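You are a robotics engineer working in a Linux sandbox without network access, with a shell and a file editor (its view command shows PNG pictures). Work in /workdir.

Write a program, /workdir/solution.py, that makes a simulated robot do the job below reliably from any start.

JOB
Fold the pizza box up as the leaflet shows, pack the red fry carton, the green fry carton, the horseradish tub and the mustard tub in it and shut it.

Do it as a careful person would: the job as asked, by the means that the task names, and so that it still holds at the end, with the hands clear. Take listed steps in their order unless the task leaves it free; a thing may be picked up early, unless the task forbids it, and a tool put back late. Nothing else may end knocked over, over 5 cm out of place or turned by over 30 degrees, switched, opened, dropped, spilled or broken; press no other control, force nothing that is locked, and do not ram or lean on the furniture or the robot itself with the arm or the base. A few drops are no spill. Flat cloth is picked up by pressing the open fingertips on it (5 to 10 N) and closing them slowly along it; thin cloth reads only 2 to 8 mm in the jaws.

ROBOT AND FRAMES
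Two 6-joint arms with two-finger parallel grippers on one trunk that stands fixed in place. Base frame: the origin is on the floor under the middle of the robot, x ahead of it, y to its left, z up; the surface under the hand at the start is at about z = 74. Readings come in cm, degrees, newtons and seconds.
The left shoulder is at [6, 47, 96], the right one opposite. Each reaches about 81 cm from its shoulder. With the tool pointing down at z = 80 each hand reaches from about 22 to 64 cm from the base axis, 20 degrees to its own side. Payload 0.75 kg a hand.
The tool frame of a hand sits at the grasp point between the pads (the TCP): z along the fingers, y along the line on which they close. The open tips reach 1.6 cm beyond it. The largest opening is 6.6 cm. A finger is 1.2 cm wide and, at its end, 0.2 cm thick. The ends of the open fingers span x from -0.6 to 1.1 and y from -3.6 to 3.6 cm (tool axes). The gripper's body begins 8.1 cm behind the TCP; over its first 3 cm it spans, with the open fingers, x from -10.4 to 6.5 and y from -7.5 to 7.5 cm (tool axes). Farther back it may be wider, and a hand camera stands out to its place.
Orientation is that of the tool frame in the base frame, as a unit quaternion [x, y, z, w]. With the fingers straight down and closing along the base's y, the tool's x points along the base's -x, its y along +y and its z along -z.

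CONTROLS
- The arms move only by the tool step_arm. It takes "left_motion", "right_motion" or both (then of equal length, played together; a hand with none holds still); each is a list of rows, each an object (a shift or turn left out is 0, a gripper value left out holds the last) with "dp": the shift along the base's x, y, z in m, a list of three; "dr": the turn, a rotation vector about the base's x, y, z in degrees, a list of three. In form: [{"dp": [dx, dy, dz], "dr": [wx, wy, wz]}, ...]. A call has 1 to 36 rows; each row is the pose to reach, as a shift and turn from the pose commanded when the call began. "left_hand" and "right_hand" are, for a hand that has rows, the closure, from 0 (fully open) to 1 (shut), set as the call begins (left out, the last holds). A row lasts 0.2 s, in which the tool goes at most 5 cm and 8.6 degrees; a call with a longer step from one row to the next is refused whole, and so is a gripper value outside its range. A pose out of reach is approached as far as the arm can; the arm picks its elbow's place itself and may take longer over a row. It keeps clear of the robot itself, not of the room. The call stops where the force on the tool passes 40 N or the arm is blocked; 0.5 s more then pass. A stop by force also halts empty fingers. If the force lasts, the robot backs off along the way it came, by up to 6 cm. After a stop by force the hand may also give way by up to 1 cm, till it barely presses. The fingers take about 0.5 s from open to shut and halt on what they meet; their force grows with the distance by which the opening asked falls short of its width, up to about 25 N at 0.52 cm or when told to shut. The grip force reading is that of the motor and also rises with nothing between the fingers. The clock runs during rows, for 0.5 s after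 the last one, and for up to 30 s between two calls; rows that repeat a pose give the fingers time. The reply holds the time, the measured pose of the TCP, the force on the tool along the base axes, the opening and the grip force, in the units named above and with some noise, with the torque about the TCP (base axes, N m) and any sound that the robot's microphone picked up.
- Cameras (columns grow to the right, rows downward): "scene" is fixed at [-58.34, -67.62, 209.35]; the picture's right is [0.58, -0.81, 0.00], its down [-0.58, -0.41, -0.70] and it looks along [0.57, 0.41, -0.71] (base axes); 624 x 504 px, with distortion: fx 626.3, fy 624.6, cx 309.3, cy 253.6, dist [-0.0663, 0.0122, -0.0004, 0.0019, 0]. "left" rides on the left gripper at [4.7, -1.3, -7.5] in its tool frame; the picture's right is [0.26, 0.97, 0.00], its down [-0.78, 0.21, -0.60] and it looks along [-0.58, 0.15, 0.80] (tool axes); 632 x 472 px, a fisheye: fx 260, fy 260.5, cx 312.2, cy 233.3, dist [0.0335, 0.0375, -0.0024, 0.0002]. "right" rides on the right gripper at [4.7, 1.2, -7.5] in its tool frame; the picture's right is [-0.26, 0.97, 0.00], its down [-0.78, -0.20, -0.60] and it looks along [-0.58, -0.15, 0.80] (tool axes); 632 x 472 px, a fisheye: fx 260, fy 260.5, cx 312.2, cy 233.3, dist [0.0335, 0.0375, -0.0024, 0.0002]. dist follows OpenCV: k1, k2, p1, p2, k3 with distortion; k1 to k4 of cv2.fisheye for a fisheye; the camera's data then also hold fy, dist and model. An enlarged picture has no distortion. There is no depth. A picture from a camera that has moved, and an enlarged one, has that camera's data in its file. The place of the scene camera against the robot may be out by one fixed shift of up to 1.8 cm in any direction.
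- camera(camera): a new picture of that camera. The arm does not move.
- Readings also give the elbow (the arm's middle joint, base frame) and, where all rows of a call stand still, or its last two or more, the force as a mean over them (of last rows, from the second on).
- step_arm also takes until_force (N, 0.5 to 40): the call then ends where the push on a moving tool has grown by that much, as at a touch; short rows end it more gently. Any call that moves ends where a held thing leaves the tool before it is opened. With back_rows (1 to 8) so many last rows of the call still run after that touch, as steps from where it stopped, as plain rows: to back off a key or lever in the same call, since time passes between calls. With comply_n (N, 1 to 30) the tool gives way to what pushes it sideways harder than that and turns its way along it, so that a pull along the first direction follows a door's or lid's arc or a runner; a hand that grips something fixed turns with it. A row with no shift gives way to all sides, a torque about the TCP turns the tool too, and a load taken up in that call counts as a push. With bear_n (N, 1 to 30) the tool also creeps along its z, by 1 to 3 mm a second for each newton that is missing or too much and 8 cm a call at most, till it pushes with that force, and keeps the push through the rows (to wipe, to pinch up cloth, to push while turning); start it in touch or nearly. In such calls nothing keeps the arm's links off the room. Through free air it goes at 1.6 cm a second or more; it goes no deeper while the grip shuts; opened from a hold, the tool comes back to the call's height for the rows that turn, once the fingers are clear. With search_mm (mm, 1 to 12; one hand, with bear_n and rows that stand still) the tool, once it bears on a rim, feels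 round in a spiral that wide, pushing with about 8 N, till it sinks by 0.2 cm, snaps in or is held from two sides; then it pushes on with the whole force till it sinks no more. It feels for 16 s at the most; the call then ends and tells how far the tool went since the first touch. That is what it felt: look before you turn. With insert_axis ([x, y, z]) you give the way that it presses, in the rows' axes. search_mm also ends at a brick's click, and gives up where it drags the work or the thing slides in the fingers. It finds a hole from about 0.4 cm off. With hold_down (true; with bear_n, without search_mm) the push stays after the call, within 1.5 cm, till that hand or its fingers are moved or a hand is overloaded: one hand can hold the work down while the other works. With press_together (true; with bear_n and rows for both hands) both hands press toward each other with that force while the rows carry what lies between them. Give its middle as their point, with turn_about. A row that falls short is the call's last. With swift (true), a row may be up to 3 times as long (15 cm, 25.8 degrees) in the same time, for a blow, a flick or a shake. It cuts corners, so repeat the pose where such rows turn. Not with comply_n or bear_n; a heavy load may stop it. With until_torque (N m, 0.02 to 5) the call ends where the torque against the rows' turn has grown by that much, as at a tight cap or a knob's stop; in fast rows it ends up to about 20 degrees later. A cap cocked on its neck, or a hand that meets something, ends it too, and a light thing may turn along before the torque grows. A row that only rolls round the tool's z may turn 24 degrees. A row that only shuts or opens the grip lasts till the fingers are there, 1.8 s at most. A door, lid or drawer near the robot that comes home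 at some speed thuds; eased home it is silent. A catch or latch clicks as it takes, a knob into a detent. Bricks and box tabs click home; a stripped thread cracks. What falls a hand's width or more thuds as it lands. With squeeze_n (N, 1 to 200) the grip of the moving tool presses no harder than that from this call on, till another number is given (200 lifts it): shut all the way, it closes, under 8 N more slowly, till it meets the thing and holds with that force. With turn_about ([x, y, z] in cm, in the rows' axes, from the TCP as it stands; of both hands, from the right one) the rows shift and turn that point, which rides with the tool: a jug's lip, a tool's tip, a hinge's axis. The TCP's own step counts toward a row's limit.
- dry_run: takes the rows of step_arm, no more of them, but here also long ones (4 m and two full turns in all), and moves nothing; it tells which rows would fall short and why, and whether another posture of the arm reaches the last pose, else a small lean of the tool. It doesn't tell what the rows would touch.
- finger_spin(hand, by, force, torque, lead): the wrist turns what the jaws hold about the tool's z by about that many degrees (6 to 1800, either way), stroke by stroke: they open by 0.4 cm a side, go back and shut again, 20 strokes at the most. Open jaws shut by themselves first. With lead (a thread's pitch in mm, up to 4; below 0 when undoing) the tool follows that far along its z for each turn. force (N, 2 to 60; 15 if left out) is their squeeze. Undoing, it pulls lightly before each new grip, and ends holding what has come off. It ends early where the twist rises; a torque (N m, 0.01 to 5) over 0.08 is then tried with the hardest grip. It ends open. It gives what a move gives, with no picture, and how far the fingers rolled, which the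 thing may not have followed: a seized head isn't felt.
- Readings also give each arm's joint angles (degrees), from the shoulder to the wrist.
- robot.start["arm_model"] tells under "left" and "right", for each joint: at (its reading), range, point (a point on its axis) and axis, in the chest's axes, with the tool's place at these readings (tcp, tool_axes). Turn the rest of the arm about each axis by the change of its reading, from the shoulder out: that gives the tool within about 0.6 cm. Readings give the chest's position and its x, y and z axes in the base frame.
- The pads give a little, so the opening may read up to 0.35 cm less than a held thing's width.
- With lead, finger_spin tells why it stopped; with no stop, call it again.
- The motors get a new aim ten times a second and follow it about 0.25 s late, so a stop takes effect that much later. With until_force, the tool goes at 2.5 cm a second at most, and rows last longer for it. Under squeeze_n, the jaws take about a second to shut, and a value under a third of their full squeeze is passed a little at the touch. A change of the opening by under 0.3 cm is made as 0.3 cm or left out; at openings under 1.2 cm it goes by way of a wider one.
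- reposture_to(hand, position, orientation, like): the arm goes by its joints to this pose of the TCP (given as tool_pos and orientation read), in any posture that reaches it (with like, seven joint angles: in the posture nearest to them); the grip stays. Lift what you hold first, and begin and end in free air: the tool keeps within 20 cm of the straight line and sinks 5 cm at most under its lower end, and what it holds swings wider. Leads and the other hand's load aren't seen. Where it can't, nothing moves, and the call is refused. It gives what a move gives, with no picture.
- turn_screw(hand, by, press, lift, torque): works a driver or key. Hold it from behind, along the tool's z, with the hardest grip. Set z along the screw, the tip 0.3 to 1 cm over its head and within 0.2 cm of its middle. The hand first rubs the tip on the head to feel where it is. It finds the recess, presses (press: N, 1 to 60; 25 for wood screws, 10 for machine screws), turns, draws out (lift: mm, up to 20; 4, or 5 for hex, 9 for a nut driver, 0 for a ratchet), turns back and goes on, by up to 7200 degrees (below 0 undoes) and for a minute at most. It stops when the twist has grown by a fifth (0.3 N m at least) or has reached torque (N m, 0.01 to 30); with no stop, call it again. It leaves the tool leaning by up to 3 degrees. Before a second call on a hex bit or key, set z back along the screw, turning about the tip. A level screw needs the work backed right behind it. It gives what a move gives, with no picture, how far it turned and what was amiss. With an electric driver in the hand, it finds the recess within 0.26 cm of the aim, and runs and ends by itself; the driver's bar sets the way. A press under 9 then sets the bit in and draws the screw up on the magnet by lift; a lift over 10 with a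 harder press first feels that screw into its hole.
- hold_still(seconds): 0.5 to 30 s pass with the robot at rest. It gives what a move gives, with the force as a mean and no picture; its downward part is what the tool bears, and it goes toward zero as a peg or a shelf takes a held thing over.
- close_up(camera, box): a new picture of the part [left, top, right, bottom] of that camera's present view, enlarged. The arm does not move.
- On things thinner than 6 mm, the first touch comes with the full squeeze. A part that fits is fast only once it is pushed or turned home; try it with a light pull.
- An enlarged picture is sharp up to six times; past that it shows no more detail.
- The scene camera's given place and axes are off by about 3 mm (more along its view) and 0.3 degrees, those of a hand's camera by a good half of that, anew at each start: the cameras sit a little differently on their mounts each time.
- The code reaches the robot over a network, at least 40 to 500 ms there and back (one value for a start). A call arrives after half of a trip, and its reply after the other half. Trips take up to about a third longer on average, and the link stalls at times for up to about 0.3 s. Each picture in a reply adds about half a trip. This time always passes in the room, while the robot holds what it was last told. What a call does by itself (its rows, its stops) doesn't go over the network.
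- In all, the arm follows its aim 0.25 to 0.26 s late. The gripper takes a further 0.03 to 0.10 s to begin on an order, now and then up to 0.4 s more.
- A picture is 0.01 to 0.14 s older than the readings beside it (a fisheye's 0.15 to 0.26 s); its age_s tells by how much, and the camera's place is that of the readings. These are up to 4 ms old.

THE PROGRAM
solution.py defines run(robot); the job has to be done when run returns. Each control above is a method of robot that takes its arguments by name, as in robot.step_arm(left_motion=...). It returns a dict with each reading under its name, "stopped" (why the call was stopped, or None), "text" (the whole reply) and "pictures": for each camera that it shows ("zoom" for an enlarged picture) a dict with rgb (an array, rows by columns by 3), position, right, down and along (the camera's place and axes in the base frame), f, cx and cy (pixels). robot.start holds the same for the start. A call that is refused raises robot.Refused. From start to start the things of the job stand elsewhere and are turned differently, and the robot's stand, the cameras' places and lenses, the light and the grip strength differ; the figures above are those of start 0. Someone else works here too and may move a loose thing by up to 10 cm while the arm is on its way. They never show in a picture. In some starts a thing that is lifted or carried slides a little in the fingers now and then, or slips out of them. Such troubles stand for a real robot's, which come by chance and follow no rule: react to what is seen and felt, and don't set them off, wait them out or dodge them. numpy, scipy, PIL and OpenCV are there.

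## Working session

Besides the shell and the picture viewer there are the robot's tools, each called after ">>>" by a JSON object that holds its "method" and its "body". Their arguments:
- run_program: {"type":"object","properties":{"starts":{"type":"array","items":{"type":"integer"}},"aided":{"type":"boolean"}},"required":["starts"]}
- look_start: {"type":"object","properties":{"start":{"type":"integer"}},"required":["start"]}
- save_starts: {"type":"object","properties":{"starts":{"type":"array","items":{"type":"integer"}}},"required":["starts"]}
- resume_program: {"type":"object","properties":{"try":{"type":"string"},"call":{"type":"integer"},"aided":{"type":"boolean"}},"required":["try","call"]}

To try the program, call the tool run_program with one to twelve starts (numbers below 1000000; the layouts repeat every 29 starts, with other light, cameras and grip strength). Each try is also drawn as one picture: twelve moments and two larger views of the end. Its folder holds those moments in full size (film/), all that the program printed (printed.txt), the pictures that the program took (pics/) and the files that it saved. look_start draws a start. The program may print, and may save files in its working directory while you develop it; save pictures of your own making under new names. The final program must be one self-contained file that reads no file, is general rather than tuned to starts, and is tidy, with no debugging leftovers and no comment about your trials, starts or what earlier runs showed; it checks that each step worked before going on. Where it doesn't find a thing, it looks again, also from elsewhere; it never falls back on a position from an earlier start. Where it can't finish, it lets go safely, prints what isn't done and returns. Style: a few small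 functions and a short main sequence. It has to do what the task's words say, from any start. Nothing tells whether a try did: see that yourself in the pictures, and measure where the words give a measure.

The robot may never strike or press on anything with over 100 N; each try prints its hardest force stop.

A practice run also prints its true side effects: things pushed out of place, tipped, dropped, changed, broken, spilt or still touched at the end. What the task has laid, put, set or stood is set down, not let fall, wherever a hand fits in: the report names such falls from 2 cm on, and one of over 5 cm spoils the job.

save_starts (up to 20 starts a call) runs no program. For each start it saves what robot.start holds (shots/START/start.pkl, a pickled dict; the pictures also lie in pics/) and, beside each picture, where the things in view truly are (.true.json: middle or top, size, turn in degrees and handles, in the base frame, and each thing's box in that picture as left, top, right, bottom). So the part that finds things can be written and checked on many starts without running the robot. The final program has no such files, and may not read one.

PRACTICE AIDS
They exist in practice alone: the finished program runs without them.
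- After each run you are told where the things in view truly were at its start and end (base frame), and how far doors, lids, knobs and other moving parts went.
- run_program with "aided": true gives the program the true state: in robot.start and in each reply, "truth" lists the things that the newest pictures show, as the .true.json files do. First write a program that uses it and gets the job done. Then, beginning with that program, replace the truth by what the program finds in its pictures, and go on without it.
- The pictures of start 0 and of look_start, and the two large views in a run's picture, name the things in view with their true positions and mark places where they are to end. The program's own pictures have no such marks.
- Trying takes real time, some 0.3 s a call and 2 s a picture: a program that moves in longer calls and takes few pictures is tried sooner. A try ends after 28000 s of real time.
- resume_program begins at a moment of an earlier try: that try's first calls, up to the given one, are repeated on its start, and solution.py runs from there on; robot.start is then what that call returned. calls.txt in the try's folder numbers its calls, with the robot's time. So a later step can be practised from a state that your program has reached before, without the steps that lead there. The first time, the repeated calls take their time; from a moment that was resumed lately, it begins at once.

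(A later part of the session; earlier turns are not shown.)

```bash
cd /workdir/s; cat d_cam.py d_fit.py e_move.py
```

```text
# ---------------------------------------------------------------- pictures

def camera_pose(picture):
    return pose(picture['position'], Rotation.from_matrix(np.array([picture['right'], picture['down'], picture['along']]).T).as_matrix())


def project(picture, eye, points):
    """The pixels of points, seen from the camera pose eye."""
    x, y, z = np.moveaxis(carry(inv(eye), points), -1, 0)
    k = picture.get('dist')
    if picture.get('model') == 'fisheye':
        r = np.hypot(x, y) + 1e-9
        angle = np.arctan2(r, z)
        scale = angle * np.polyval([*k[::-1], 1], angle ** 2) / r
        u, v = x * scale, y * scale
    else:
        u, v = x / np.maximum(z, 1e-3), y / np.maximum(z, 1e-3)
        if k is not None:
            r2 = u * u + v * v
            scale = np.polyval([k[4], k[1], k[0], 1], r2)
            u, v = u * scale + 2 * k[2] * u * v + k[3] * (r2 + 2 * u * u), v * scale + k[2] * (r2 + 2 * v * v) + 2 * k[3] * u * v
    return np.stack([picture['cx'] + picture['f'] * u, picture['cy'] + picture.get('fy', picture['f']) * v], -1)


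def ramp(values, low, high):
    return np.clip((values - low) / (high - low), 0, 1)


def grid(middle=(52, 3), half=(40, 69), step=0.5, height=0.0):
    """Points over the table, x along the rows and y along the columns."""
    x, y = np.meshgrid(*[np.arange(m - h, m + h, step) for m, h in zip(middle, half)], indexing='ij')
    return np.dstack([x, y, np.full_like(x, TABLE + height)])


def sampled(image, pixels):
    pixels = np.asarray(pixels, np.float32)
    return cv2.remap(image, pixels[..., 0], pixels[..., 1], cv2.INTER_LINEAR) if pixels.size else pixels[..., 0]


class View:
    """A picture in colours relative to the table's grey, with the parts that the arms hide marked."""

    def __init__(self, rig, picture, arm=None):
        self.picture, self.arm, self.q = picture, arm, arm and arm.q.copy()
        self.aim(rig)
        logs = np.log(cv2.GaussianBlur(picture['rgb'].astype(np.float32), (0, 0), 0.7) + 3)
        self.seen = self.unhidden(rig)
        if arm not in rig.greys:
            rig.greys[arm] = self.grey(logs)
        red, green, blue = np.moveaxis(logs - rig.greys[arm], -1, 0)
        self.warmth, self.redness, self.light, self.known = red - blue, red - green, green, {}

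    def aim(self, rig):
        self.eye = self.arm.eye(self.q) if self.arm else nudge(camera_pose(self.picture), rig.scene_error)

    def pixels(self, points):
        return project(self.picture, self.eye, points)

    def unhidden(self, rig):
        seen = np.ones(self.picture['rgb'].shape[:2], np.float32)
        if self.arm:
            cv2.circle(seen, (int(self.picture['cx']), int(self.picture['cy'])), 500, 0, 2 * int(500 - 1.2 * self.picture['f']))
        for arm in rig.arms:
            spheres = arm.spheres(arm.q)[:FINGERS] if arm is self.arm else arm.body()
            local = carry(inv(self.eye), spheres[:, :3])
            for pixel, radius, point in zip(self.pixels(spheres[:, :3]), spheres[:, 3], local):
                distance = np.linalg.norm(point)
                if point[2] > 0.2 * distance:
                    cv2.circle(seen, tuple(pixel.astype(int).tolist()), int(self.picture['f'] * (radius + 0.1 + distance / 150) / distance), 0, -1)
        return seen

    def grey(self, logs):
        """The table's colour: that of the coolest of the well lit parts before the robot."""
        pixels = self.pixels(grid((47, 9), (20, 45), 1))
        colours = sampled(logs, pixels)[sampled(self.seen, pixels) > 0.9]
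        colours = colours[colours[:, 1] > np.percentile(colours[:, 1], 60) - 0.45]
        warmth = colours[:, 0] - colours[:, 2]
        return np.median(colours[np.abs(warmth - np.percentile(warmth, 20)) < 0.07], 0).astype(np.float32)

    def evidence(self, name):
        """From -1 (something else) over 0 (not known) to 1 (the named thing)."""
        if name in self.known:
            return self.known[name]
        warmth, redness, light = self.warmth, self.redness, self.light
        value = {'box': lambda: (2 * ramp(warmth, 0.1, 0.36) - 0.7) * ramp(light, -1.3, -0.9) - 0.3,
                 'table': lambda: 2 * ramp(np.abs(warmth), 0.22, 0.14) * ramp(np.abs(redness - warmth / 2), 0.08, 0.05)
                 * ramp(light, -0.75, -0.55) * ramp(light, 0.5, 0.35) - 1,
                 'pale': lambda: ramp(light, 0.05, 0.3) * ramp(np.abs(warmth), 0.4, 0.25),
                 'fries': lambda: 2 * ramp(warmth, 0.55, 0.85) * ramp(redness, 0.8, 0.6) - 1,
                 'rim': lambda: ramp(redness, 0.55, 0.85) - ramp(redness, -0.15, -0.4),
                 'horseradish tub': lambda: 2 * ramp(light - warmth / 2, -0.2, 0.6) - 1,
                 'mustard tub': lambda: 2 * ramp(warmth - 2 * redness, 0.2, 0.45) * ramp(warmth, 0.2, 0.4) - 1}[name]()
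        return self.known.setdefault(name, value * self.seen)

    def covered(self, outlines):
        """The pixels within any of the outlines, at half size."""
        mask = np.zeros(self.seen[::2, ::2].shape, np.uint8)
        for outline in outlines:
            cv2.fillPoly(mask, [np.clip(outline * 4, -1e5, 1e5).astype(np.int32)], 1, shift=3)
        return mask


def plan_view(views, name, points):
    """The evidence for a thing at a grid of points, as a mean over the views in which steep ones count most."""
    total, weight = 0, 1e-3
    for view in views:
        pixels, rays = view.pixels(points), view.eye[:3, 3] - points
        steep = (rays[..., 2] / np.linalg.norm(rays, axis=2)) ** 3
        total, weight = total + steep * sampled(view.evidence(name), pixels), weight + steep * sampled(view.seen, pixels)
    return total / weight


def search(image, points, outlines, yaws, gate=1):
    """The score and the place at which flat outlines best stand out from their surroundings in a plan view."""
    step = points[1, 0, 0] - points[0, 0, 0]
    half = int((max(np.linalg.norm(outline, axis=1).max() for outline in outlines) + 2) / step)
    found = []
    for yaw in yaws:
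        inside = np.zeros((8 * half + 4, 8 * half + 4), np.float32)
        for outline in outlines:
            cv2.fillPoly(inside, [np.round(4 * (outline @ turn(Z * yaw)[1::-1, :2].T / step + half) + 1.5).astype(np.int32)], 1)
        inside = cv2.resize(inside, None, fx=0.25, fy=0.25, interpolation=cv2.INTER_AREA)
        ring = cv2.dilate(inside, cv2.getStructuringElement(cv2.MORPH_ELLIPSE, (2 * int(1.5 / step) + 1,) * 2)) - inside
        scores = cv2.filter2D(image, -1, (inside / inside.sum() - ring / ring.sum()) / 2) * gate
        best = np.unravel_index(scores.argmax(), scores.shape)
        found.append((scores[best], (*points[best][:2], yaw)))
    return max(found)


def spot(views, name, points, gate=1):
    """The score and the place of a thing to pack whose top is in the plane of the points."""
    if KINDS[name] is TUB:
        return search(plan_view(views, name, points), points, [np.array(TUB.outline)], [0], gate)
    rim = cv2.blur(plan_view(views, 'rim', points), (int(8 / (points[1, 0, 0] - points[0, 0, 0])),) * 2)
    fries, gate = plan_view(views, 'fries', points), gate * ramp(rim if 'red' in name else -rim, 0, 0.02)
    yaw = search(fries, points, [FRIES], range(0, 180, 10), gate)[1][2]
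    return search(fries, points, [FRIES], range(yaw - 6, yaw + 7, 2), gate)


# ---------------------------------------------------------------- keeping track of the box

ARM_DOUBT = np.array([1, 1, 1, 3, 3, 4, .7, .7, .5, .15, .15, .15, .17, .17, .17])
SCENE_DOUBT = np.array([1, 1, 1, .3, .3, .3])


class Contour:
    """The box's outline as a view should show it, and the edges that the view does show within reach of it."""

    def __init__(self, box, view, reach):
        points, outward, normals = box.rim()
        origin, ways = view.eye[:3, 3], np.cross(outward, normals)
        across = np.cross(ways, points - origin)
        across *= (np.sign((across * outward).sum(1)) / np.linalg.norm(across, axis=1))[:, None]
        face = np.sign((across * normals).sum(1))[:, None] * CARD / 2
        points = points + face * normals
        free = np.isinf(box.depth(origin, points + 0.3 * across)) & np.isinf(box.depth(origin, points + 0.7 * across))
        pixels = view.pixels(points)
        free &= sampled(view.seen, pixels[None])[0] > 0.9
        self.view, self.index, self.face, pixels = view, np.flatnonzero(free), face[free], pixels[free]
        along, out = (view.pixels(points[free] + 0.01 * way[free]) - pixels for way in (ways, across))
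        normal = along[:, ::-1] * (1, -1) / np.linalg.norm(along, axis=1)[:, None]
        scale = 100 * (normal * out).sum(1)[:, None]
        self.gauge = normal / scale
        offsets = np.linspace(-1, 1, 41)
        lines = pixels[:, None] + (normal * scale)[:, None] * reach * offsets[:, None]
        window = (normal * np.sign(scale) * np.maximum(3, 0.25 * np.abs(scale)))[:, None]
        steps = sum(s * sampled(view.evidence('box'), lines - s * part * window) for s in SIGNS for part in (0.2, 0.5, 1)) / 3
        best = np.arange(len(pixels)), (steps - 0.1 * offsets ** 2).argmax(1)
        self.found, self.edges = steps[best] > 0.9, lines[best]

    def misses(self, rim):
        """How far each edge found lies from the outline."""
        pixels = self.view.pixels(rim[0][self.index] + self.face * rim[2][self.index])
        return ((pixels - self.edges) * self.gauge).sum(1)[self.found]


def fit(rig, views, reaches, place=(0, 0, 0), angles={}, arms=0.0, scene=0.0):
    """Lays the box's outline on its edges in the views by adjusting what is in doubt; gives each view's share that matches."""
    parts = [rig.box.place, list(rig.box.angles.values()), rig.arms[0].error, rig.arms[1].error, rig.scene_error]
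    looking = [arms * ARM_DOUBT * any(view.arm is arm for view in views) for arm in rig.arms]
    doubt = np.r_[place, [angles.get(name, 0) for name in CREASES], looking[0], looking[1], scene * SCENE_DOUBT]
    change = np.zeros(np.count_nonzero(doubt))

    def adjust(change):
        values = np.concatenate(parts)
        values[doubt > 0] += change * doubt[doubt > 0]
        where, folds, rig.arms[0].error, rig.arms[1].error, rig.scene_error = np.split(values, np.cumsum([len(part) for part in parts[:-1]]))
        rig.box = Box(where, zip(CREASES, folds))
        for view in views:
            view.aim(rig)
        return rig.box.rim()

    def residuals(change, scale):
        rim = adjust(change)
        misses = np.concatenate([contour.misses(rim) for contour in contours])
        return np.r_[np.sign(misses) * np.sqrt(np.log1p((misses / scale) ** 2)) / 2, change]

    rim = adjust(change)
    for reach in reaches:
        contours = [Contour(rig.box, view, reach) for view in views]
        change = least_squares(residuals, change, args=(reach / 4,), max_nfev=6).x
        rim = adjust(change)
    return np.array([(np.abs(contour.misses(rim)) < 0.2).sum() / (len(contour.index) + 10) for contour in contours])


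def close_view(rig, points, margin):
    """An enlarged scene picture of the given points."""
    eye = nudge(camera_pose(rig.scene), rig.scene_error)
    pixels = project(rig.scene, eye, points)
    margin *= rig.scene['f'] / np.linalg.norm(points.mean(0) - eye[:3, 3])
    size = np.array(rig.scene['rgb'].shape[1::-1])
    corners = np.r_[np.clip(pixels.min(0) - margin, 0, size - 60), np.clip(pixels.max(0) + margin, 60, size)]
    return View(rig, rig.robot.close_up(camera='scene', box=corners.astype(int).tolist())['pictures']['zoom'])


def hand_view(rig, arm):
    return View(rig, rig.look(arm.name), arm)


def cover(box, view):
    """The evidence for card within the box's outline, less that against it, in square centimetres."""
    pixels = view.pixels(box.rim()[0])
    inside = view.covered([pixels[RIM_PANEL == k] for k in range(len(PANELS))])
    return (inside * view.evidence('box')[::2, ::2]).sum() * (2 * np.linalg.norm(box.floor[:3, 3] - view.eye[:3, 3]) / view.picture['f']) ** 2


def edges(box, view, moved):
    """How well a view shows the edges of the given panels, leaving out those that fall on other edges."""
    points, outward, normals = box.rim()
    origin, own = view.eye[:3, 3], np.isin(RIM_PANEL, moved)
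    distance = np.linalg.norm(points - origin, axis=1)
    rays = (points - origin) / distance[:, None]
    across = np.cross(np.cross(outward, normals), rays)[own]
    lines = view.pixels(points[own, None] + (across / np.linalg.norm(across, axis=1)[:, None])[:, None] * np.linspace(-0.45, 0.45, 10)[:, None])
    telling = (box.depth(origin, points[own]) > 1 - 0.5 / distance[own]) & (sampled(view.seen, lines).min(1) > 0.9) \
        & (cKDTree(rays[~own]).query(rays[own])[0] * distance[own] > 0.6)
    light = sampled(view.light, lines)
    return (ramp(np.abs(light[:, 3:] - light[:, :-3]).max(1), 0.1, 0.35) - 0.5)[telling].sum()


def scan(rig, views, name):
    """Tries a crease at all angles; tells whether it was far from where it was thought to be."""
    def score(step):
        box = rig.box.bent({name: thought + step})
        return sum(edges(box, view, moved) + cover(box, view) / 5 for view in views) - min(3, abs(step) / 4)

    thought, lowest = rig.box.angles[name], -45 if 'ear' in name[0] else -5
    frames = zip(rig.box.frames.values(), rig.box.bent({name: thought + 9}).frames.values())
    moved = [k for k, (A, B) in enumerate(frames) if not np.allclose(A, B)]
    best = max((step for step in range(-140, 141, 4) if lowest < thought + step < 110 or not step), key=score)
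    rig.box = rig.box.bent({name: thought + best})
    return abs(best) > 9


def match(rig, views, changed, doubt=1):
    """Fits the box and the hands' errors in their present postures; gives the share of the outline that matches."""
    for view in views:
        if view.arm:
            view.arm.error = view.arm.learnt
    angles = {**dict.fromkeys(('back', 'lid', 'flap'), 3 * (rig.box.angles['back'] > 10)), **dict.fromkeys(changed, 7)}
    shares = fit(rig, views, (2.5 * doubt, 1.5, 0.8, 0.4), doubt * np.array([1, 1, 3]), angles=angles, arms=0.35)
    return (shares.max() + shares[0]) / 2


def seek(rig, views, was):
    """Searches round the place where the box was, in case it has been moved."""
    views = [close_view(rig, was.points(), 15), *views[1:]]
    places = (Box(was.place + step, was.angles) for step in product(range(-12, 13, 2), range(-12, 13, 2), (-18, 0, 18)))
    rig.box = max(places, key=lambda box: cover(box, views[0]))
    fit(rig, views[:1], (4, 2), (2, 2, 8))
    return match(rig, views, ())


def track(rig, views, expect, sure):
    rig.box = was = rig.box.bent(expect)
    share = match(rig, views, expect)
    if not sure and any([scan(rig, views, name) for name in expect]):
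        share = match(rig, views, expect)
    if share < 0.65 and not rig.held:
        near, errors = rig.box, [arm.error for arm in rig.arms]
        if seek(rig, views, was) < share + 0.05:
            rig.box, (rig.arms[0].error, rig.arms[1].error) = near, errors
    return share


def observe(rig, expect={}, eyes=(), sure=False):
    """Looks at the box after its creases were to go to the expected angles; sure means that the hand felt them go."""
    views = [close_view(rig, np.r_[rig.box.points(), rig.box.bent(expect).points()], 5)] + [hand_view(rig, arm) for arm in eyes]
    track(rig, views, expect, sure)
    return rig.box


# ---------------------------------------------------------------- choosing postures and getting there

PLATFORM = np.array([(17.5, y, z) for y in range(-56, 57, 3) for z in (79, 83)] + [(8, 0, z) for z in range(84, 140, 3)], float)


def clutter(rig, skip=None):
    return np.concatenate([rig.fixed] + [carry(T, TOPS[name]) for name, T in rig.items.items() if name != skip])


def around(rig, skip=None):
    return np.r_[rig.box.points() if rig.box else np.zeros((0, 3)), clutter(rig, skip)]


def room(rig, arm, q, things, width=None, first=0, alone=False):
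    """The least distance of the arm's spheres, from the given one on, to table, things and the other arm."""
    own = arm.spheres(q, width)
    part = own[first:]
    least = min((part[:, 2] - part[:, 3]).min() - TABLE, (cdist(part[:, :3], np.r_[things, PLATFORM]) - part[:, 3:]).min())
    if alone:
        return least
    other = rig.other(arm).spheres()
    return min(least, (cdist(own[:, :3], other[:, :3]) - own[:, 3:] - other[:, 3]).min() - 1)


def trial(arm, poses):
    """The joint readings at a row of poses, or None where the arm cannot follow it with ease."""
    readings = [arm.solve(poses[0], margin=5)]
    for A, B in zip(poses, poses[1:]):
        q, d = readings[-1], gap(A, B)
        n = 1 + int(np.linalg.norm(d[3:]) / 9)
        for k in range(1, n + 1):
            if q is not None:
                last, q = q, arm.solve(nudge(A, d * k / n), q, 5)
                if q is not None and np.abs(q - last).max() > 45:
                    return None
        readings.append(q)
    return None if readings[-1] is None else np.array(readings)


def choose(rig, arms, options, poses, things, cost=lambda *option: 0, alone=False):
    """The arm and option whose poses are in reach, with room around the hand, and at the least cost."""
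    found = []
    for arm, option in product(arms, options):
        readings = trial(arm, poses(*option))
        if readings is not None:
            stretch = max(0, 50 - readings[:, 2].min()) / 10 + max(0, 25 - np.abs(readings[:, 4]).min()) / 5 \
                + max(0, np.abs(readings[:, 5]).max() - 145) / 8
            found.append((cost(*option) + stretch + np.abs(readings[0] - arm.goal).max() / 200, arm, option, readings))
    best = None
    for price, arm, option, readings in sorted(found, key=lambda entry: entry[0]):
        if best is None or price < best[0]:
            least = min(room(rig, arm, q, things, OPEN, FINGERS, alone) for q in readings)
            price += 3 * max(0, 2 - least)
            if least > 0 and (best is None or price < best[0]):
                best = price, arm, option
    if best is None:
        raise Failed('no posture reaches the work')
    return best[1:]


def joint_path(arm, stops):
    path = []
    for a, b in zip(stops, stops[1:]):
        marks = [arm.tool(a + (b - a) * share) for share in np.linspace(0, 1, 7)]
        steps = np.array([gap(A, B) for A, B in zip(marks, marks[1:])])
        n = int(np.ceil(6 * max(np.linalg.norm(steps[:, :3], axis=1).max() / 3.5, np.linalg.norm(steps[:, 3:], axis=1).max() / 7.2, 0.01)))
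        path += [a + (b - a) * k / n for k in range(1, n + 1)]
    return path


def travel(rig, arm, T, grip=None):
    """Goes through free air to T, lifting or drawing in on the way as far as is needed."""
    if arm.adrift:
        rig.resume(arm)
    here, there = arm.tool(arm.goal), arm.solve(T)
    if there is None:
        raise Failed(f'the {arm.name} arm cannot reach {T[:3, 3].round()}')
    width, things = max(arm.width, grip or 0), around(rig)
    wanted = min(2.5, room(rig, arm, arm.goal, things, width), room(rig, arm, there, things, width)) - 0.3
    best = None
    for up, over, inward in sorted(product((0, 4, 9, 16), (0, 4, 9, 16), (0, 10, 20)), key=sum):
        stops = [arm.solve(shifted(A, Z * lift + inward * unit((arm.shoulder - A[:3, 3]) * (1, 1, 0))), near)
                 for A, lift, near in ((here, up, arm.goal), (T, over, there))]
        if all(q is not None for q in stops):
            path = joint_path(arm, [arm.goal, *stops, there])
            least = min(room(rig, arm, q, things, width) for q in path)
            if best is None or least > best[0]:
                best = least, path
            if least > wanted:
                break
    if best is None or best[0] < min(0, wanted):
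        raise Failed(f'the {arm.name} arm has no free way')
    if not rig.play({arm: [(q, np.zeros(3)) for q in best[1]]}, {arm: grip} if width == grip else {}):
        raise Failed(f'the {arm.name} arm was stopped on its way')
    if grip is not None and grip < width:
        rig.move(arm, [T], grip=grip)


def approach(rig, arm, hover, grip, look=None):
    """Goes to a pose over the work, looks at the work from there and corrects the pose."""
    for _ in range(4):
        travel(rig, arm, hover(), grip)
        look() if look else observe(rig, eyes=[arm])
        if np.linalg.norm(gap(arm.tool(arm.goal), hover())[:3]) < 1:
            return rig.settle(arm, hover())
    raise Failed('the work does not stay in its place')


def lift_off(rig, *arms):
    rig.play({arm: arm.plan([shifted(arm.tool(), height * Z) for height in (0.3, 3)]) for arm in arms})


def park(rig, arm, ahead=27, aside=38):
    T = pose((ahead, -aside * arm.sign, TABLE + 22), np.diag([-1.0, 1, -1]))
    if np.linalg.norm(gap(arm.tool(arm.goal), T)) > 5:
        travel(rig, arm, T, OPEN)


def withdraw(rig):
    """Opens both hands, draws them back from what they touch and parks them."""
    rig.held = None
    for arm in rig.arms:
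        T = arm.tool()
        for shift in (3 * Z - 5 * T[:3, 2], 3 * Z, -3 * T[:3, 2]):
            with suppress(Failed, rig.robot.Refused):
                rig.move(arm, [T, T, T, shifted(T, shift)], speed=1.5, grip=OPEN, squeeze_n=200)
                break
    for arm in 2 * rig.arms:
        with suppress(Failed, rig.robot.Refused):
            park(rig, arm)
```

```bash
cd /workdir/s; cat e_survey.py g_pack.py h_main.py i_run.py
```

```text
# ---------------------------------------------------------------- finding everything

LEAFLET = np.array([(x - 1.5, y, min(2.2 * x, 4.5 * (20 - x))) for x in np.arange(0, 20, 0.8) for y in range(-21, 22, 2)])


def find_blank(rig, views):
    """Searches for the flat blank either way round and keeps the one whose outline the views bear out."""
    image, outlines, found = plan_view(views, 'box', grid()), [np.array(panel[3]) for panel in PANELS.values()], []
    for first in (-90, 90):
        rig.box, rig.scene_error, rig.arms[0].error, rig.arms[1].error = (
            Box(search(image, grid(), outlines, range(first, first + 180, 6))[1]), np.zeros(6), np.zeros(15), np.zeros(15))
        share = fit(rig, views, (4, 3, 2, 1.2, 0.7, 0.4), (3, 3, 6), arms=1, scene=1).mean()
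        found.append((share, rig.box, rig.scene_error, rig.arms[0].error, rig.arms[1].error))
    share, rig.box, rig.scene_error, rig.arms[0].error, rig.arms[1].error = max(found, key=lambda entry: entry[0])
    return share > 0.6


def calibrate(rig, views):
    """Looks at the blank from several postures, to learn how arms and cameras differ from their readings."""
    x, y = min(rig.box.place[0] - 6, 38), carry(rig.box.floor, 8 * Y)[1]
    for ahead, aside, up, tilt, yaw in ((0, 17, 12, 0, 65), (1, 15, 10, 30, 0), (3, 18, 11, 0, 100)):
        for arm in rig.arms:
            axes = turn(arm.sign * np.array([tilt, 0, yaw])) @ np.diag([-1.0, 1, -1])
            travel(rig, arm, pose((x + ahead, y + 2 - arm.sign * aside, TABLE + up), axes))
            rig.wait(0.5)
            views.append(hand_view(rig, arm))
    views += overview(rig)
    views.append(close_view(rig, rig.box.points(), 3))
    return fit(rig, views, (2, 1.2, 0.7, 0.4, 0.3), (1, 1, 2), arms=1, scene=1)


def overview(rig, lookout=(27, 38)):
    """Views of the whole table, with the hands out of the way."""
    for arm in rig.arms:
        park(rig, arm, *lookout)
    halves = [close_view(rig, grid((52, 25 * s), (25, 25), 10).reshape(-1, 3), 12) for s in SIGNS]
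    return halves + [hand_view(rig, arm) for arm in rig.arms]


def find(rig, name, views, *area):
    """Notes where a thing is, if the views show it in the given area."""
    kind, was = KINDS[name], rig.items.get(name, np.eye(4))
    score, (x, y, yaw) = spot(views, name, grid(*area, height=kind.height))
    if score > kind.score:
        yaw0 = np.degrees(np.arctan2(was[1, 0], was[0, 0]))
        inside = np.abs(carry(inv(rig.box.floor), (x, y, TABLE))[:2]).max() < 9
        rig.items[name] = standing(x, y, yaw0 + ((yaw - yaw0 + 90) % 180 - 90) * (kind is CARTON), CARD * inside)
    say('find', name, round(score, 2), np.array([x, y, yaw]))
    return score > kind.score


def find_anywhere(rig, name):
    for lookout in ((27, 38), (40, 45), (38, 18)):
        if find(rig, name, overview(rig, lookout)):
            return
    raise Failed(f'the {name} is not to be seen')


def locate(rig, name, arm):
    """Looks for a thing from the hand that is over it, and further afield if it is not there."""
    views, middle = [hand_view(rig, arm)], rig.items[name][:2, 3]
    if not find(rig, name, views, middle, (10, 10), 0.2):
        views.append(close_view(rig, rig.items[name][None, :3, 3], 20))
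        if not find(rig, name, views, middle, (20, 20), 0.4):
            find_anywhere(rig, name)


def chart(rig, views):
    """Notes the table's near edge, and all else that stands about as points to keep clear of."""
    points = grid(step=1)
    table, pale = (plan_view(views, name, points) for name in ('table', 'pale'))
    blank, things = (cKDTree(known[:, :2]).query(points[..., :2])[0] for known in (rig.box.points(), clutter(rig)))
    unknown = (blank > 1.5) & (things > 3.5)
    rows = np.array([row[35:-15][clear[35:-15]].mean() for row, clear in zip(table[:30], unknown)])
    rig.edge = points[np.argmax(rows[4:] + rows[3:-1] - rows[1:-3] - rows[:-4]) + 2, 0, 0] - 0.5
    taken = (cv2.blur(table, (3, 3)) < -0.5) & unknown & (points[..., 0] > rig.edge + 2)
    foot = np.array(both([(1.5, -21), (1.5, 21)]))
    leaflet = carry(standing(*search(pale, points, [foot], range(-24, 25, 2), (points[..., 0] > 50) & (np.abs(points[..., 1]) < 30))[1]), LEAFLET)
    rig.fixed = np.r_[leaflet, points[taken & (cv2.blur(pale, (3, 3)) < 0.3)][::2] + 3 * Z]
    rig.barred = np.r_[leaflet, points[taken | (points[..., 0] < rig.edge + 1)]][:, :2]


def survey(rig):
    views = [View(rig, rig.scene)] + [View(rig, rig.robot.start['pictures'][arm.name], arm) for arm in rig.arms]
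    for _ in range(3):
        if find_blank(rig, views):
            shares = calibrate(rig, views)
            say('shares', shares, [a.error for a in rig.arms], rig.scene_error, rig.box.place)
            if np.median(shares) > 0.6:
                break
        views = overview(rig)
    else:
        raise Failed('the flat box is not to be seen')
    for arm in rig.arms:
        arm.learnt = arm.error
    for name in KINDS:
        if not find(rig, name, views):
            find_anywhere(rig, name)
    chart(rig, views)


# ---------------------------------------------------------------- moving the things

REACH = 57


def reach(arm, T):
    return np.linalg.norm((T[:3, 3] - arm.shoulder)[:2])


def nearer(rig, T):
    return min(rig.arms, key=lambda arm: reach(arm, T))


def gripping(T, spin, lean, flip):
    return T @ leaning(0.45 * Z, spin, lean, flip)


def carrying(rig, arm, name, A, B):
    """The lowest way from the grip A to over the grip B that keeps the load and the hand clear of everything."""
    things, load = around(rig, name), carry(inv(A) @ rig.items[name], np.r_[TOPS[name], TOPS[name] * (1, 1, 0)])
    tree, card = cKDTree(things), cKDTree(rig.box.points())
    for height, part, bulge, share in product(np.arange(3, 24, 2.5), (0.75, 0.5), (0, 5, -5, 9), (0.5, 0.2, 0.8)):
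        up = shifted(A, height * Z)
        middle = nudge(up, gap(A, B) * (part, part, 0, share, share, share) + (bulge, 0, 0, 0, 0, 0))
        stops = [shifted(A, 3 * Z), up, middle, shifted(B, min(height, 10) * Z)]
        way = [nudge(P, gap(P, Q) * k / 7) for P, Q in zip(stops, stops[1:]) for k in range(8)]
        if all(card.query(carry(T, load))[0].min() > 0.5 for T in way[:8]) and all(tree.query(carry(T, load))[0].min() > 1.8 for T in way[7:]):
            readings = [arm.solve(T) for T in way]
            if all(q is not None for q in readings) and all(room(rig, arm, q, things) > 0 for q in readings[7:]):
                return stops
    raise Failed(f'there is no free way for the {name}')


def slipped(rig, arm, name, grasp):
    """How far a thing has slid sideways in the fingers from the given frame in the tool."""
    middle = carry(arm.tool() @ grasp, KINDS[name].height * Z)
    score, place = spot([hand_view(rig, arm)], name, grid(middle[:2], (9, 9), 0.15, middle[2] - TABLE))
    slip, across = np.r_[place[:2] - middle[:2], 0], unit(np.cross(arm.tool()[:3, 1], Z))
    say('slipped', name, round(score, 2), slip, slip @ across)
    return across * (slip @ across) * (score > KINDS[name].score and 0.25 < abs(slip @ across) < 2.5)


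def transfer(rig, name, goal):
    """Carries a thing to the frame goal and sets it down; tells whether it arrived in the fingers."""
    kind, arm, things = KINDS[name], nearer(rig, rig.items[name]), around(rig, name)

    def ends(spin, end, lean, flip):
        return gripping(rig.items[name], spin, lean, flip), gripping(goal, end, lean, flip)

    def poses(*option):
        A, B = ends(*option)
        return [A, shifted(A, 8 * Z), shifted(B, 8 * Z), B]

    def cost(spin, end, lean, flip):
        A, B = ends(spin, end, lean, flip)
        return lean / 15 + abs(gap(A, B)[5]) / 300 + 2 * max(0, 2 - cdist(carry(A, [(0.3, 3.8, 1), (0.3, -3.8, 1)]), things).min())

    _, option = choose(rig, [arm], list(product(kind.turns, (0, 180), (0, 10, 20, 30), SIGNS)), poses, things, cost)
    approach(rig, arm, lambda: shifted(ends(*option)[0], 5 * Z), OPEN, lambda: locate(rig, name, arm))
    start, end = ends(*option)
    way = carrying(rig, arm, name, start, end)
    say('transfer', name, option, way[2][:3, 3])
    rig.move(arm, [shifted(start, 2.5 * Z), start], speed=1.2, rest=1)
    rig.move(arm, [start], grip=0, squeeze_n=10, rest=6)
    tell(rig, 'gripped', arm.width)
    if abs(arm.width - kind.width + 0.2) < 0.5:
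        rig.move(arm, way, speed=2, spin=5, rest=1)
        tell(rig, 'over', arm.width)
    arrived = abs(arm.width - kind.width + 0.2) < 0.5
    if arrived:
        rig.settle(arm, way[-1])
        if np.linalg.norm(goal[:3, 3] - rig.box.floor[:3, 3]) < 9:
            observe(rig, eyes=[arm])
        end = shifted(end, -slipped(rig, arm, name, inv(start) @ rig.items[name]))
        rig.settle(arm, shifted(end, (way[-1][2, 3] - end[2, 3]) * Z))
        rig.move(arm, [shifted(end, 1.5 * Z), (end, -Z)], speed=1.2, rest=2)
        rig.items[name] = goal
    T = arm.tool(arm.goal)
    rig.move(arm, [T, T, T, T, shifted(T, 7 * Z)], grip=kind.width + 0.8, squeeze_n=200, speed=1.5)
    locate(rig, name, arm)
    tell(rig, 'set down', arrived)
    return arrived


def stations(rig):
    """Where the box is to stand for folding and for packing; it keeps the way round that it lies."""
    way, ahead = -np.sign(rig.box.floor[1, 1]), max(36, rig.edge + 7.5)
    return (max(39.5, rig.edge + 9), 10 * way, 90 + 90 * way), (ahead, 0.8 + (2.6 - (ahead - 36) / 3) * way, 90 + 90 * way)


def work_area(rig):
    """Points on the table that the blank on its way to be folded and the fingers at its ends will take up."""
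    flat, station = Box((0, 0, 0)).points() - TABLE * Z, standing(*stations(rig)[0])
    swept = [carry(nudge(rig.box.floor, gap(rig.box.floor, station) * share), flat) for share in np.linspace(0, 1, 7)]
    return np.concatenate([*swept, carry(station, np.r_[filled(both([(3, -25), (3, -20)])), filled(both([(3, 36), (3, 41.5)]))])])[:, :2]


def open_lid(rig):
    """The points on the table that the lid will overhang once the box stands ready for packing."""
    lid = Box(stations(rig)[1], {'back': 34, 'flap': 63, ('wing', 1): 95, ('wing', -1): 95}).points()
    return lid[lid[:, 2] > TABLE + 7, :2]


def covered(rig, name):
    """Whether the open lid will be in the way of taking a thing."""
    T, lid = rig.items[name], open_lid(rig)
    return cdist(T[None, :2, 3], lid).min() < 7.8 or cdist(carry(T, TOPS[name])[:, :2], lid).min() < 1.2


def free_spot(rig, name, area, sliding):
    """The best place for a thing: near to where it is, clear of the area and all else, and easy to take it from."""
    T = rig.items[name]
    arm, taken = nearer(rig, T), cKDTree(np.r_[area, clutter(rig, name)[:, :2], rig.barred, open_lid(rig)])
    shifts = np.array(list(product(range(-30, 31), repeat=2)))
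    places = T[:2, 3] + shifts
    distance = np.linalg.norm(places - arm.shoulder[:2], axis=1)
    ease = np.min([cdist(places, open_lid(rig)).min(1) - 8, REACH - 0.5 - distance, distance - 21, places[:, 0] - rig.edge, taken.query(places)[0] - 2.5], 0)
    shifts, ease, found = shifts[ease > 0], ease[ease > 0], []
    for yaw in (0,) if sliding or KINDS[name] is TUB else range(-90, 90, 10):
        turned = pose(T[:3, 3], turn(Z * yaw) @ T[:3, :3])
        clear = taken.query(carry(turned, TOPS[name])[:, :2] + shifts[:, None])[0].min(1) - 0.75
        price = np.linalg.norm(shifts, axis=1) / 12 + abs(yaw) / 200 - np.minimum(ease, 2.5) / 2 - np.minimum(clear, 2) + 9 * (clear < 0)
        found.append((price.min(), shifted(turned, (*shifts[price.argmin()], 0))))
    return min(found, key=lambda entry: entry[0])[1]


def make_room(rig, name, area):
    """Carries a thing to a free spot, or slides it there in stages if it is too far off to be taken."""
    arm = nearer(rig, rig.items[name])
    spots = [x * X + KINDS[name].height * Z for x in ((0, 3, -3) if KINDS[name] is CARTON else (0,))]
    if reach(arm, rig.items[name]) < REACH:
        say('room', name, rig.items[name][:2, 3], free_spot(rig, name, area, False)[:2, 3])
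        transfer(rig, name, free_spot(rig, name, area, False))
    for _ in range(5):
        if reach(arm, rig.items[name]) < REACH:
            return
        step = gap(rig.items[name], free_spot(rig, name, area, True))
        goal = nudge(rig.items[name], step * min(1, (7 if reach(arm, rig.items[name]) > 69 else 12) / np.linalg.norm(step)))
        say('room', name, rig.items[name][:2, 3], goal[:2, 3])
        if slide(rig, {arm: spots}, lambda: rig.items[name], goal, 2.5, 3, lambda: locate(rig, name, arm)):
            rig.items[name] = goal
            locate(rig, name, arm)


def clear_away(rig, name):
    """Sees to it that a thing is not in the way of the folding, nor under the open lid."""
    def clear():
        return cdist(carry(rig.items[name], TOPS[name])[:, :2], area).min() > 0.7 and not covered(rig, name)

    area = work_area(rig)
    if not clear():
        park(rig, rig.other(nearer(rig, rig.items[name])))
        make_room(rig, name, area)
    return clear()


def shove(rig, name, to):
    """Pushes a carton along the box's floor till its middle is at y = to."""
    start = carry(inv(rig.box.floor), rig.items[name][:3, 3])

    def at(lean, flip, y, height=1.0):
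        return rig.box.floor @ leaning(np.array([start[0], y - 3.3, height]), 270, lean, flip)

    arm = rig.front
    park(rig, rig.other(arm))
    _, option = choose(rig, [arm], list(product((10, 15, 5, 20), SIGNS)), lambda *o: [at(*o, start[1] - 1, 7), at(*o, start[1] - 1), at(*o, to)],
                       around(rig), lambda lean, flip: abs(lean - 10) / 10)
    say('shove', option)
    approach(rig, arm, lambda: at(*option, start[1] - 1, 5), OPEN)
    rig.move(arm, [at(*option, start[1] - 1), at(*option, to)], speed=0.8, rest=2)
    rig.move(arm, [at(*option, to - 0.7), at(*option, to - 0.7, 7)], speed=1.5)
    rig.items[name] = shifted(rig.items[name], along_axes(rig.box.floor, Y * (to - start[1])))
    observe(rig, eyes=[arm])
    locate(rig, name, arm)
    tell(rig, 'shoved')


BERTHS = {  # name: (x, y, yaw) where it is set down in the box, and the y at which it is to end
    'red fry carton': (0, 3.5, 0, 6.3), 'green fry carton': (0, -0.9, 0, 0.9),
    'horseradish tub': (-3.7, -4.9, 90, -4.9), 'mustard tub': (3.7, -4.9, 90, -4.9)}


def pack(rig, name):
    """Sets a thing in the box and pushes it home."""
    x, y, yaw, home = BERTHS[name]

    def off():
        T = inv(rig.box.floor) @ rig.items[name]
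        return np.r_[T[:2, 3] - (x, home), T[1, 0] * (KINDS[name] is CARTON)]

    if KINDS[name] is TUB or np.any(np.abs(off()) > (2.2, 4, 0.4)):
        inside = rig.items[name][2, 3] > TABLE
        if not inside and (covered(rig, name) or reach(nearer(rig, rig.items[name]), rig.items[name]) > REACH):
            rig.station = stations(rig)[0 if covered(rig, name) else 1]
            drag(rig)
            park(rig, rig.other(nearer(rig, rig.items[name])))
            make_room(rig, name, np.r_[rig.box.points(), Box(stations(rig)[1], rig.box.angles).points()][:, :2])
        rig.station = stations(rig)[1]
        drag(rig)
        park(rig, rig.other(nearer(rig, rig.items[name])))
        transfer(rig, name, rig.box.floor @ pose((x, y, CARD), turn(Z * yaw)))
    if KINDS[name] is CARTON and np.all(np.abs(off()) < (2.2, 4, 0.4)) and off()[1] < -0.5:
        shove(rig, name, home)
    return np.all(np.abs(off()) < (2.2, 0.9, 0.15))


# ---------------------------------------------------------------- the job

def ensure(rig, step, *arguments):
    """Does a step until it is seen or felt to have worked."""
    trouble = 'it did not come right'
    for _ in range(4):
        try:
            done = step(rig, *arguments)
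            tell(rig, 'DONE' if done else 'NOT DONE', step.__name__, arguments[-1])
            if done:
                return
        except (Failed, rig.robot.Refused) as error:
            trouble = error
            tell(rig, 'TROUBLE', repr(error)[:150], traced(error))
            withdraw(rig)
            observe(rig, eyes=rig.arms)
    raise Failed(trouble)


def steps(rig):
    """The leaflet's folds in their order, the packing and the shutting."""
    front, back = rig.front, rig.other(rig.front)
    return [*[(clear_away, name) for name in KINDS],
            *[(raise_side, front, ('side', s)) for s in (-front.sign, front.sign)],
            *[(fold_ear, front, ('front ear', s)) for s in (-front.sign, front.sign)],
            (raise_front, front, 'front'), (roll_front, front, 'inner'),
            *[(push_ear, back, ('back ear', s)) for s in (back.sign, -back.sign)],
            (raise_lid, back, 'back'),
            *[(fold_wing, back, ('wing', s)) for s in (back.sign, -back.sign)],
            (fold_flap, back, 'flap'),
            *[(pack, name) for name in KINDS],
            (shut, back, 'lid')]


def run(robot):
    rig, left = Rig(robot), None
    try:
        survey(rig)
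        rig.front, rig.station = nearer(rig, rig.box.floor @ pose(-40 * Y)), stations(rig)[0]
        left = steps(rig)
        while left:
            ensure(rig, *left[0])
            left.pop(0)
    except (Failed, robot.Refused) as error:
        print(f'Stopped: {error}. Not done:', ', '.join(f'{step[0].__name__} {step[-1]}' for step in left) if left else 'the whole job')
    withdraw(rig)
```

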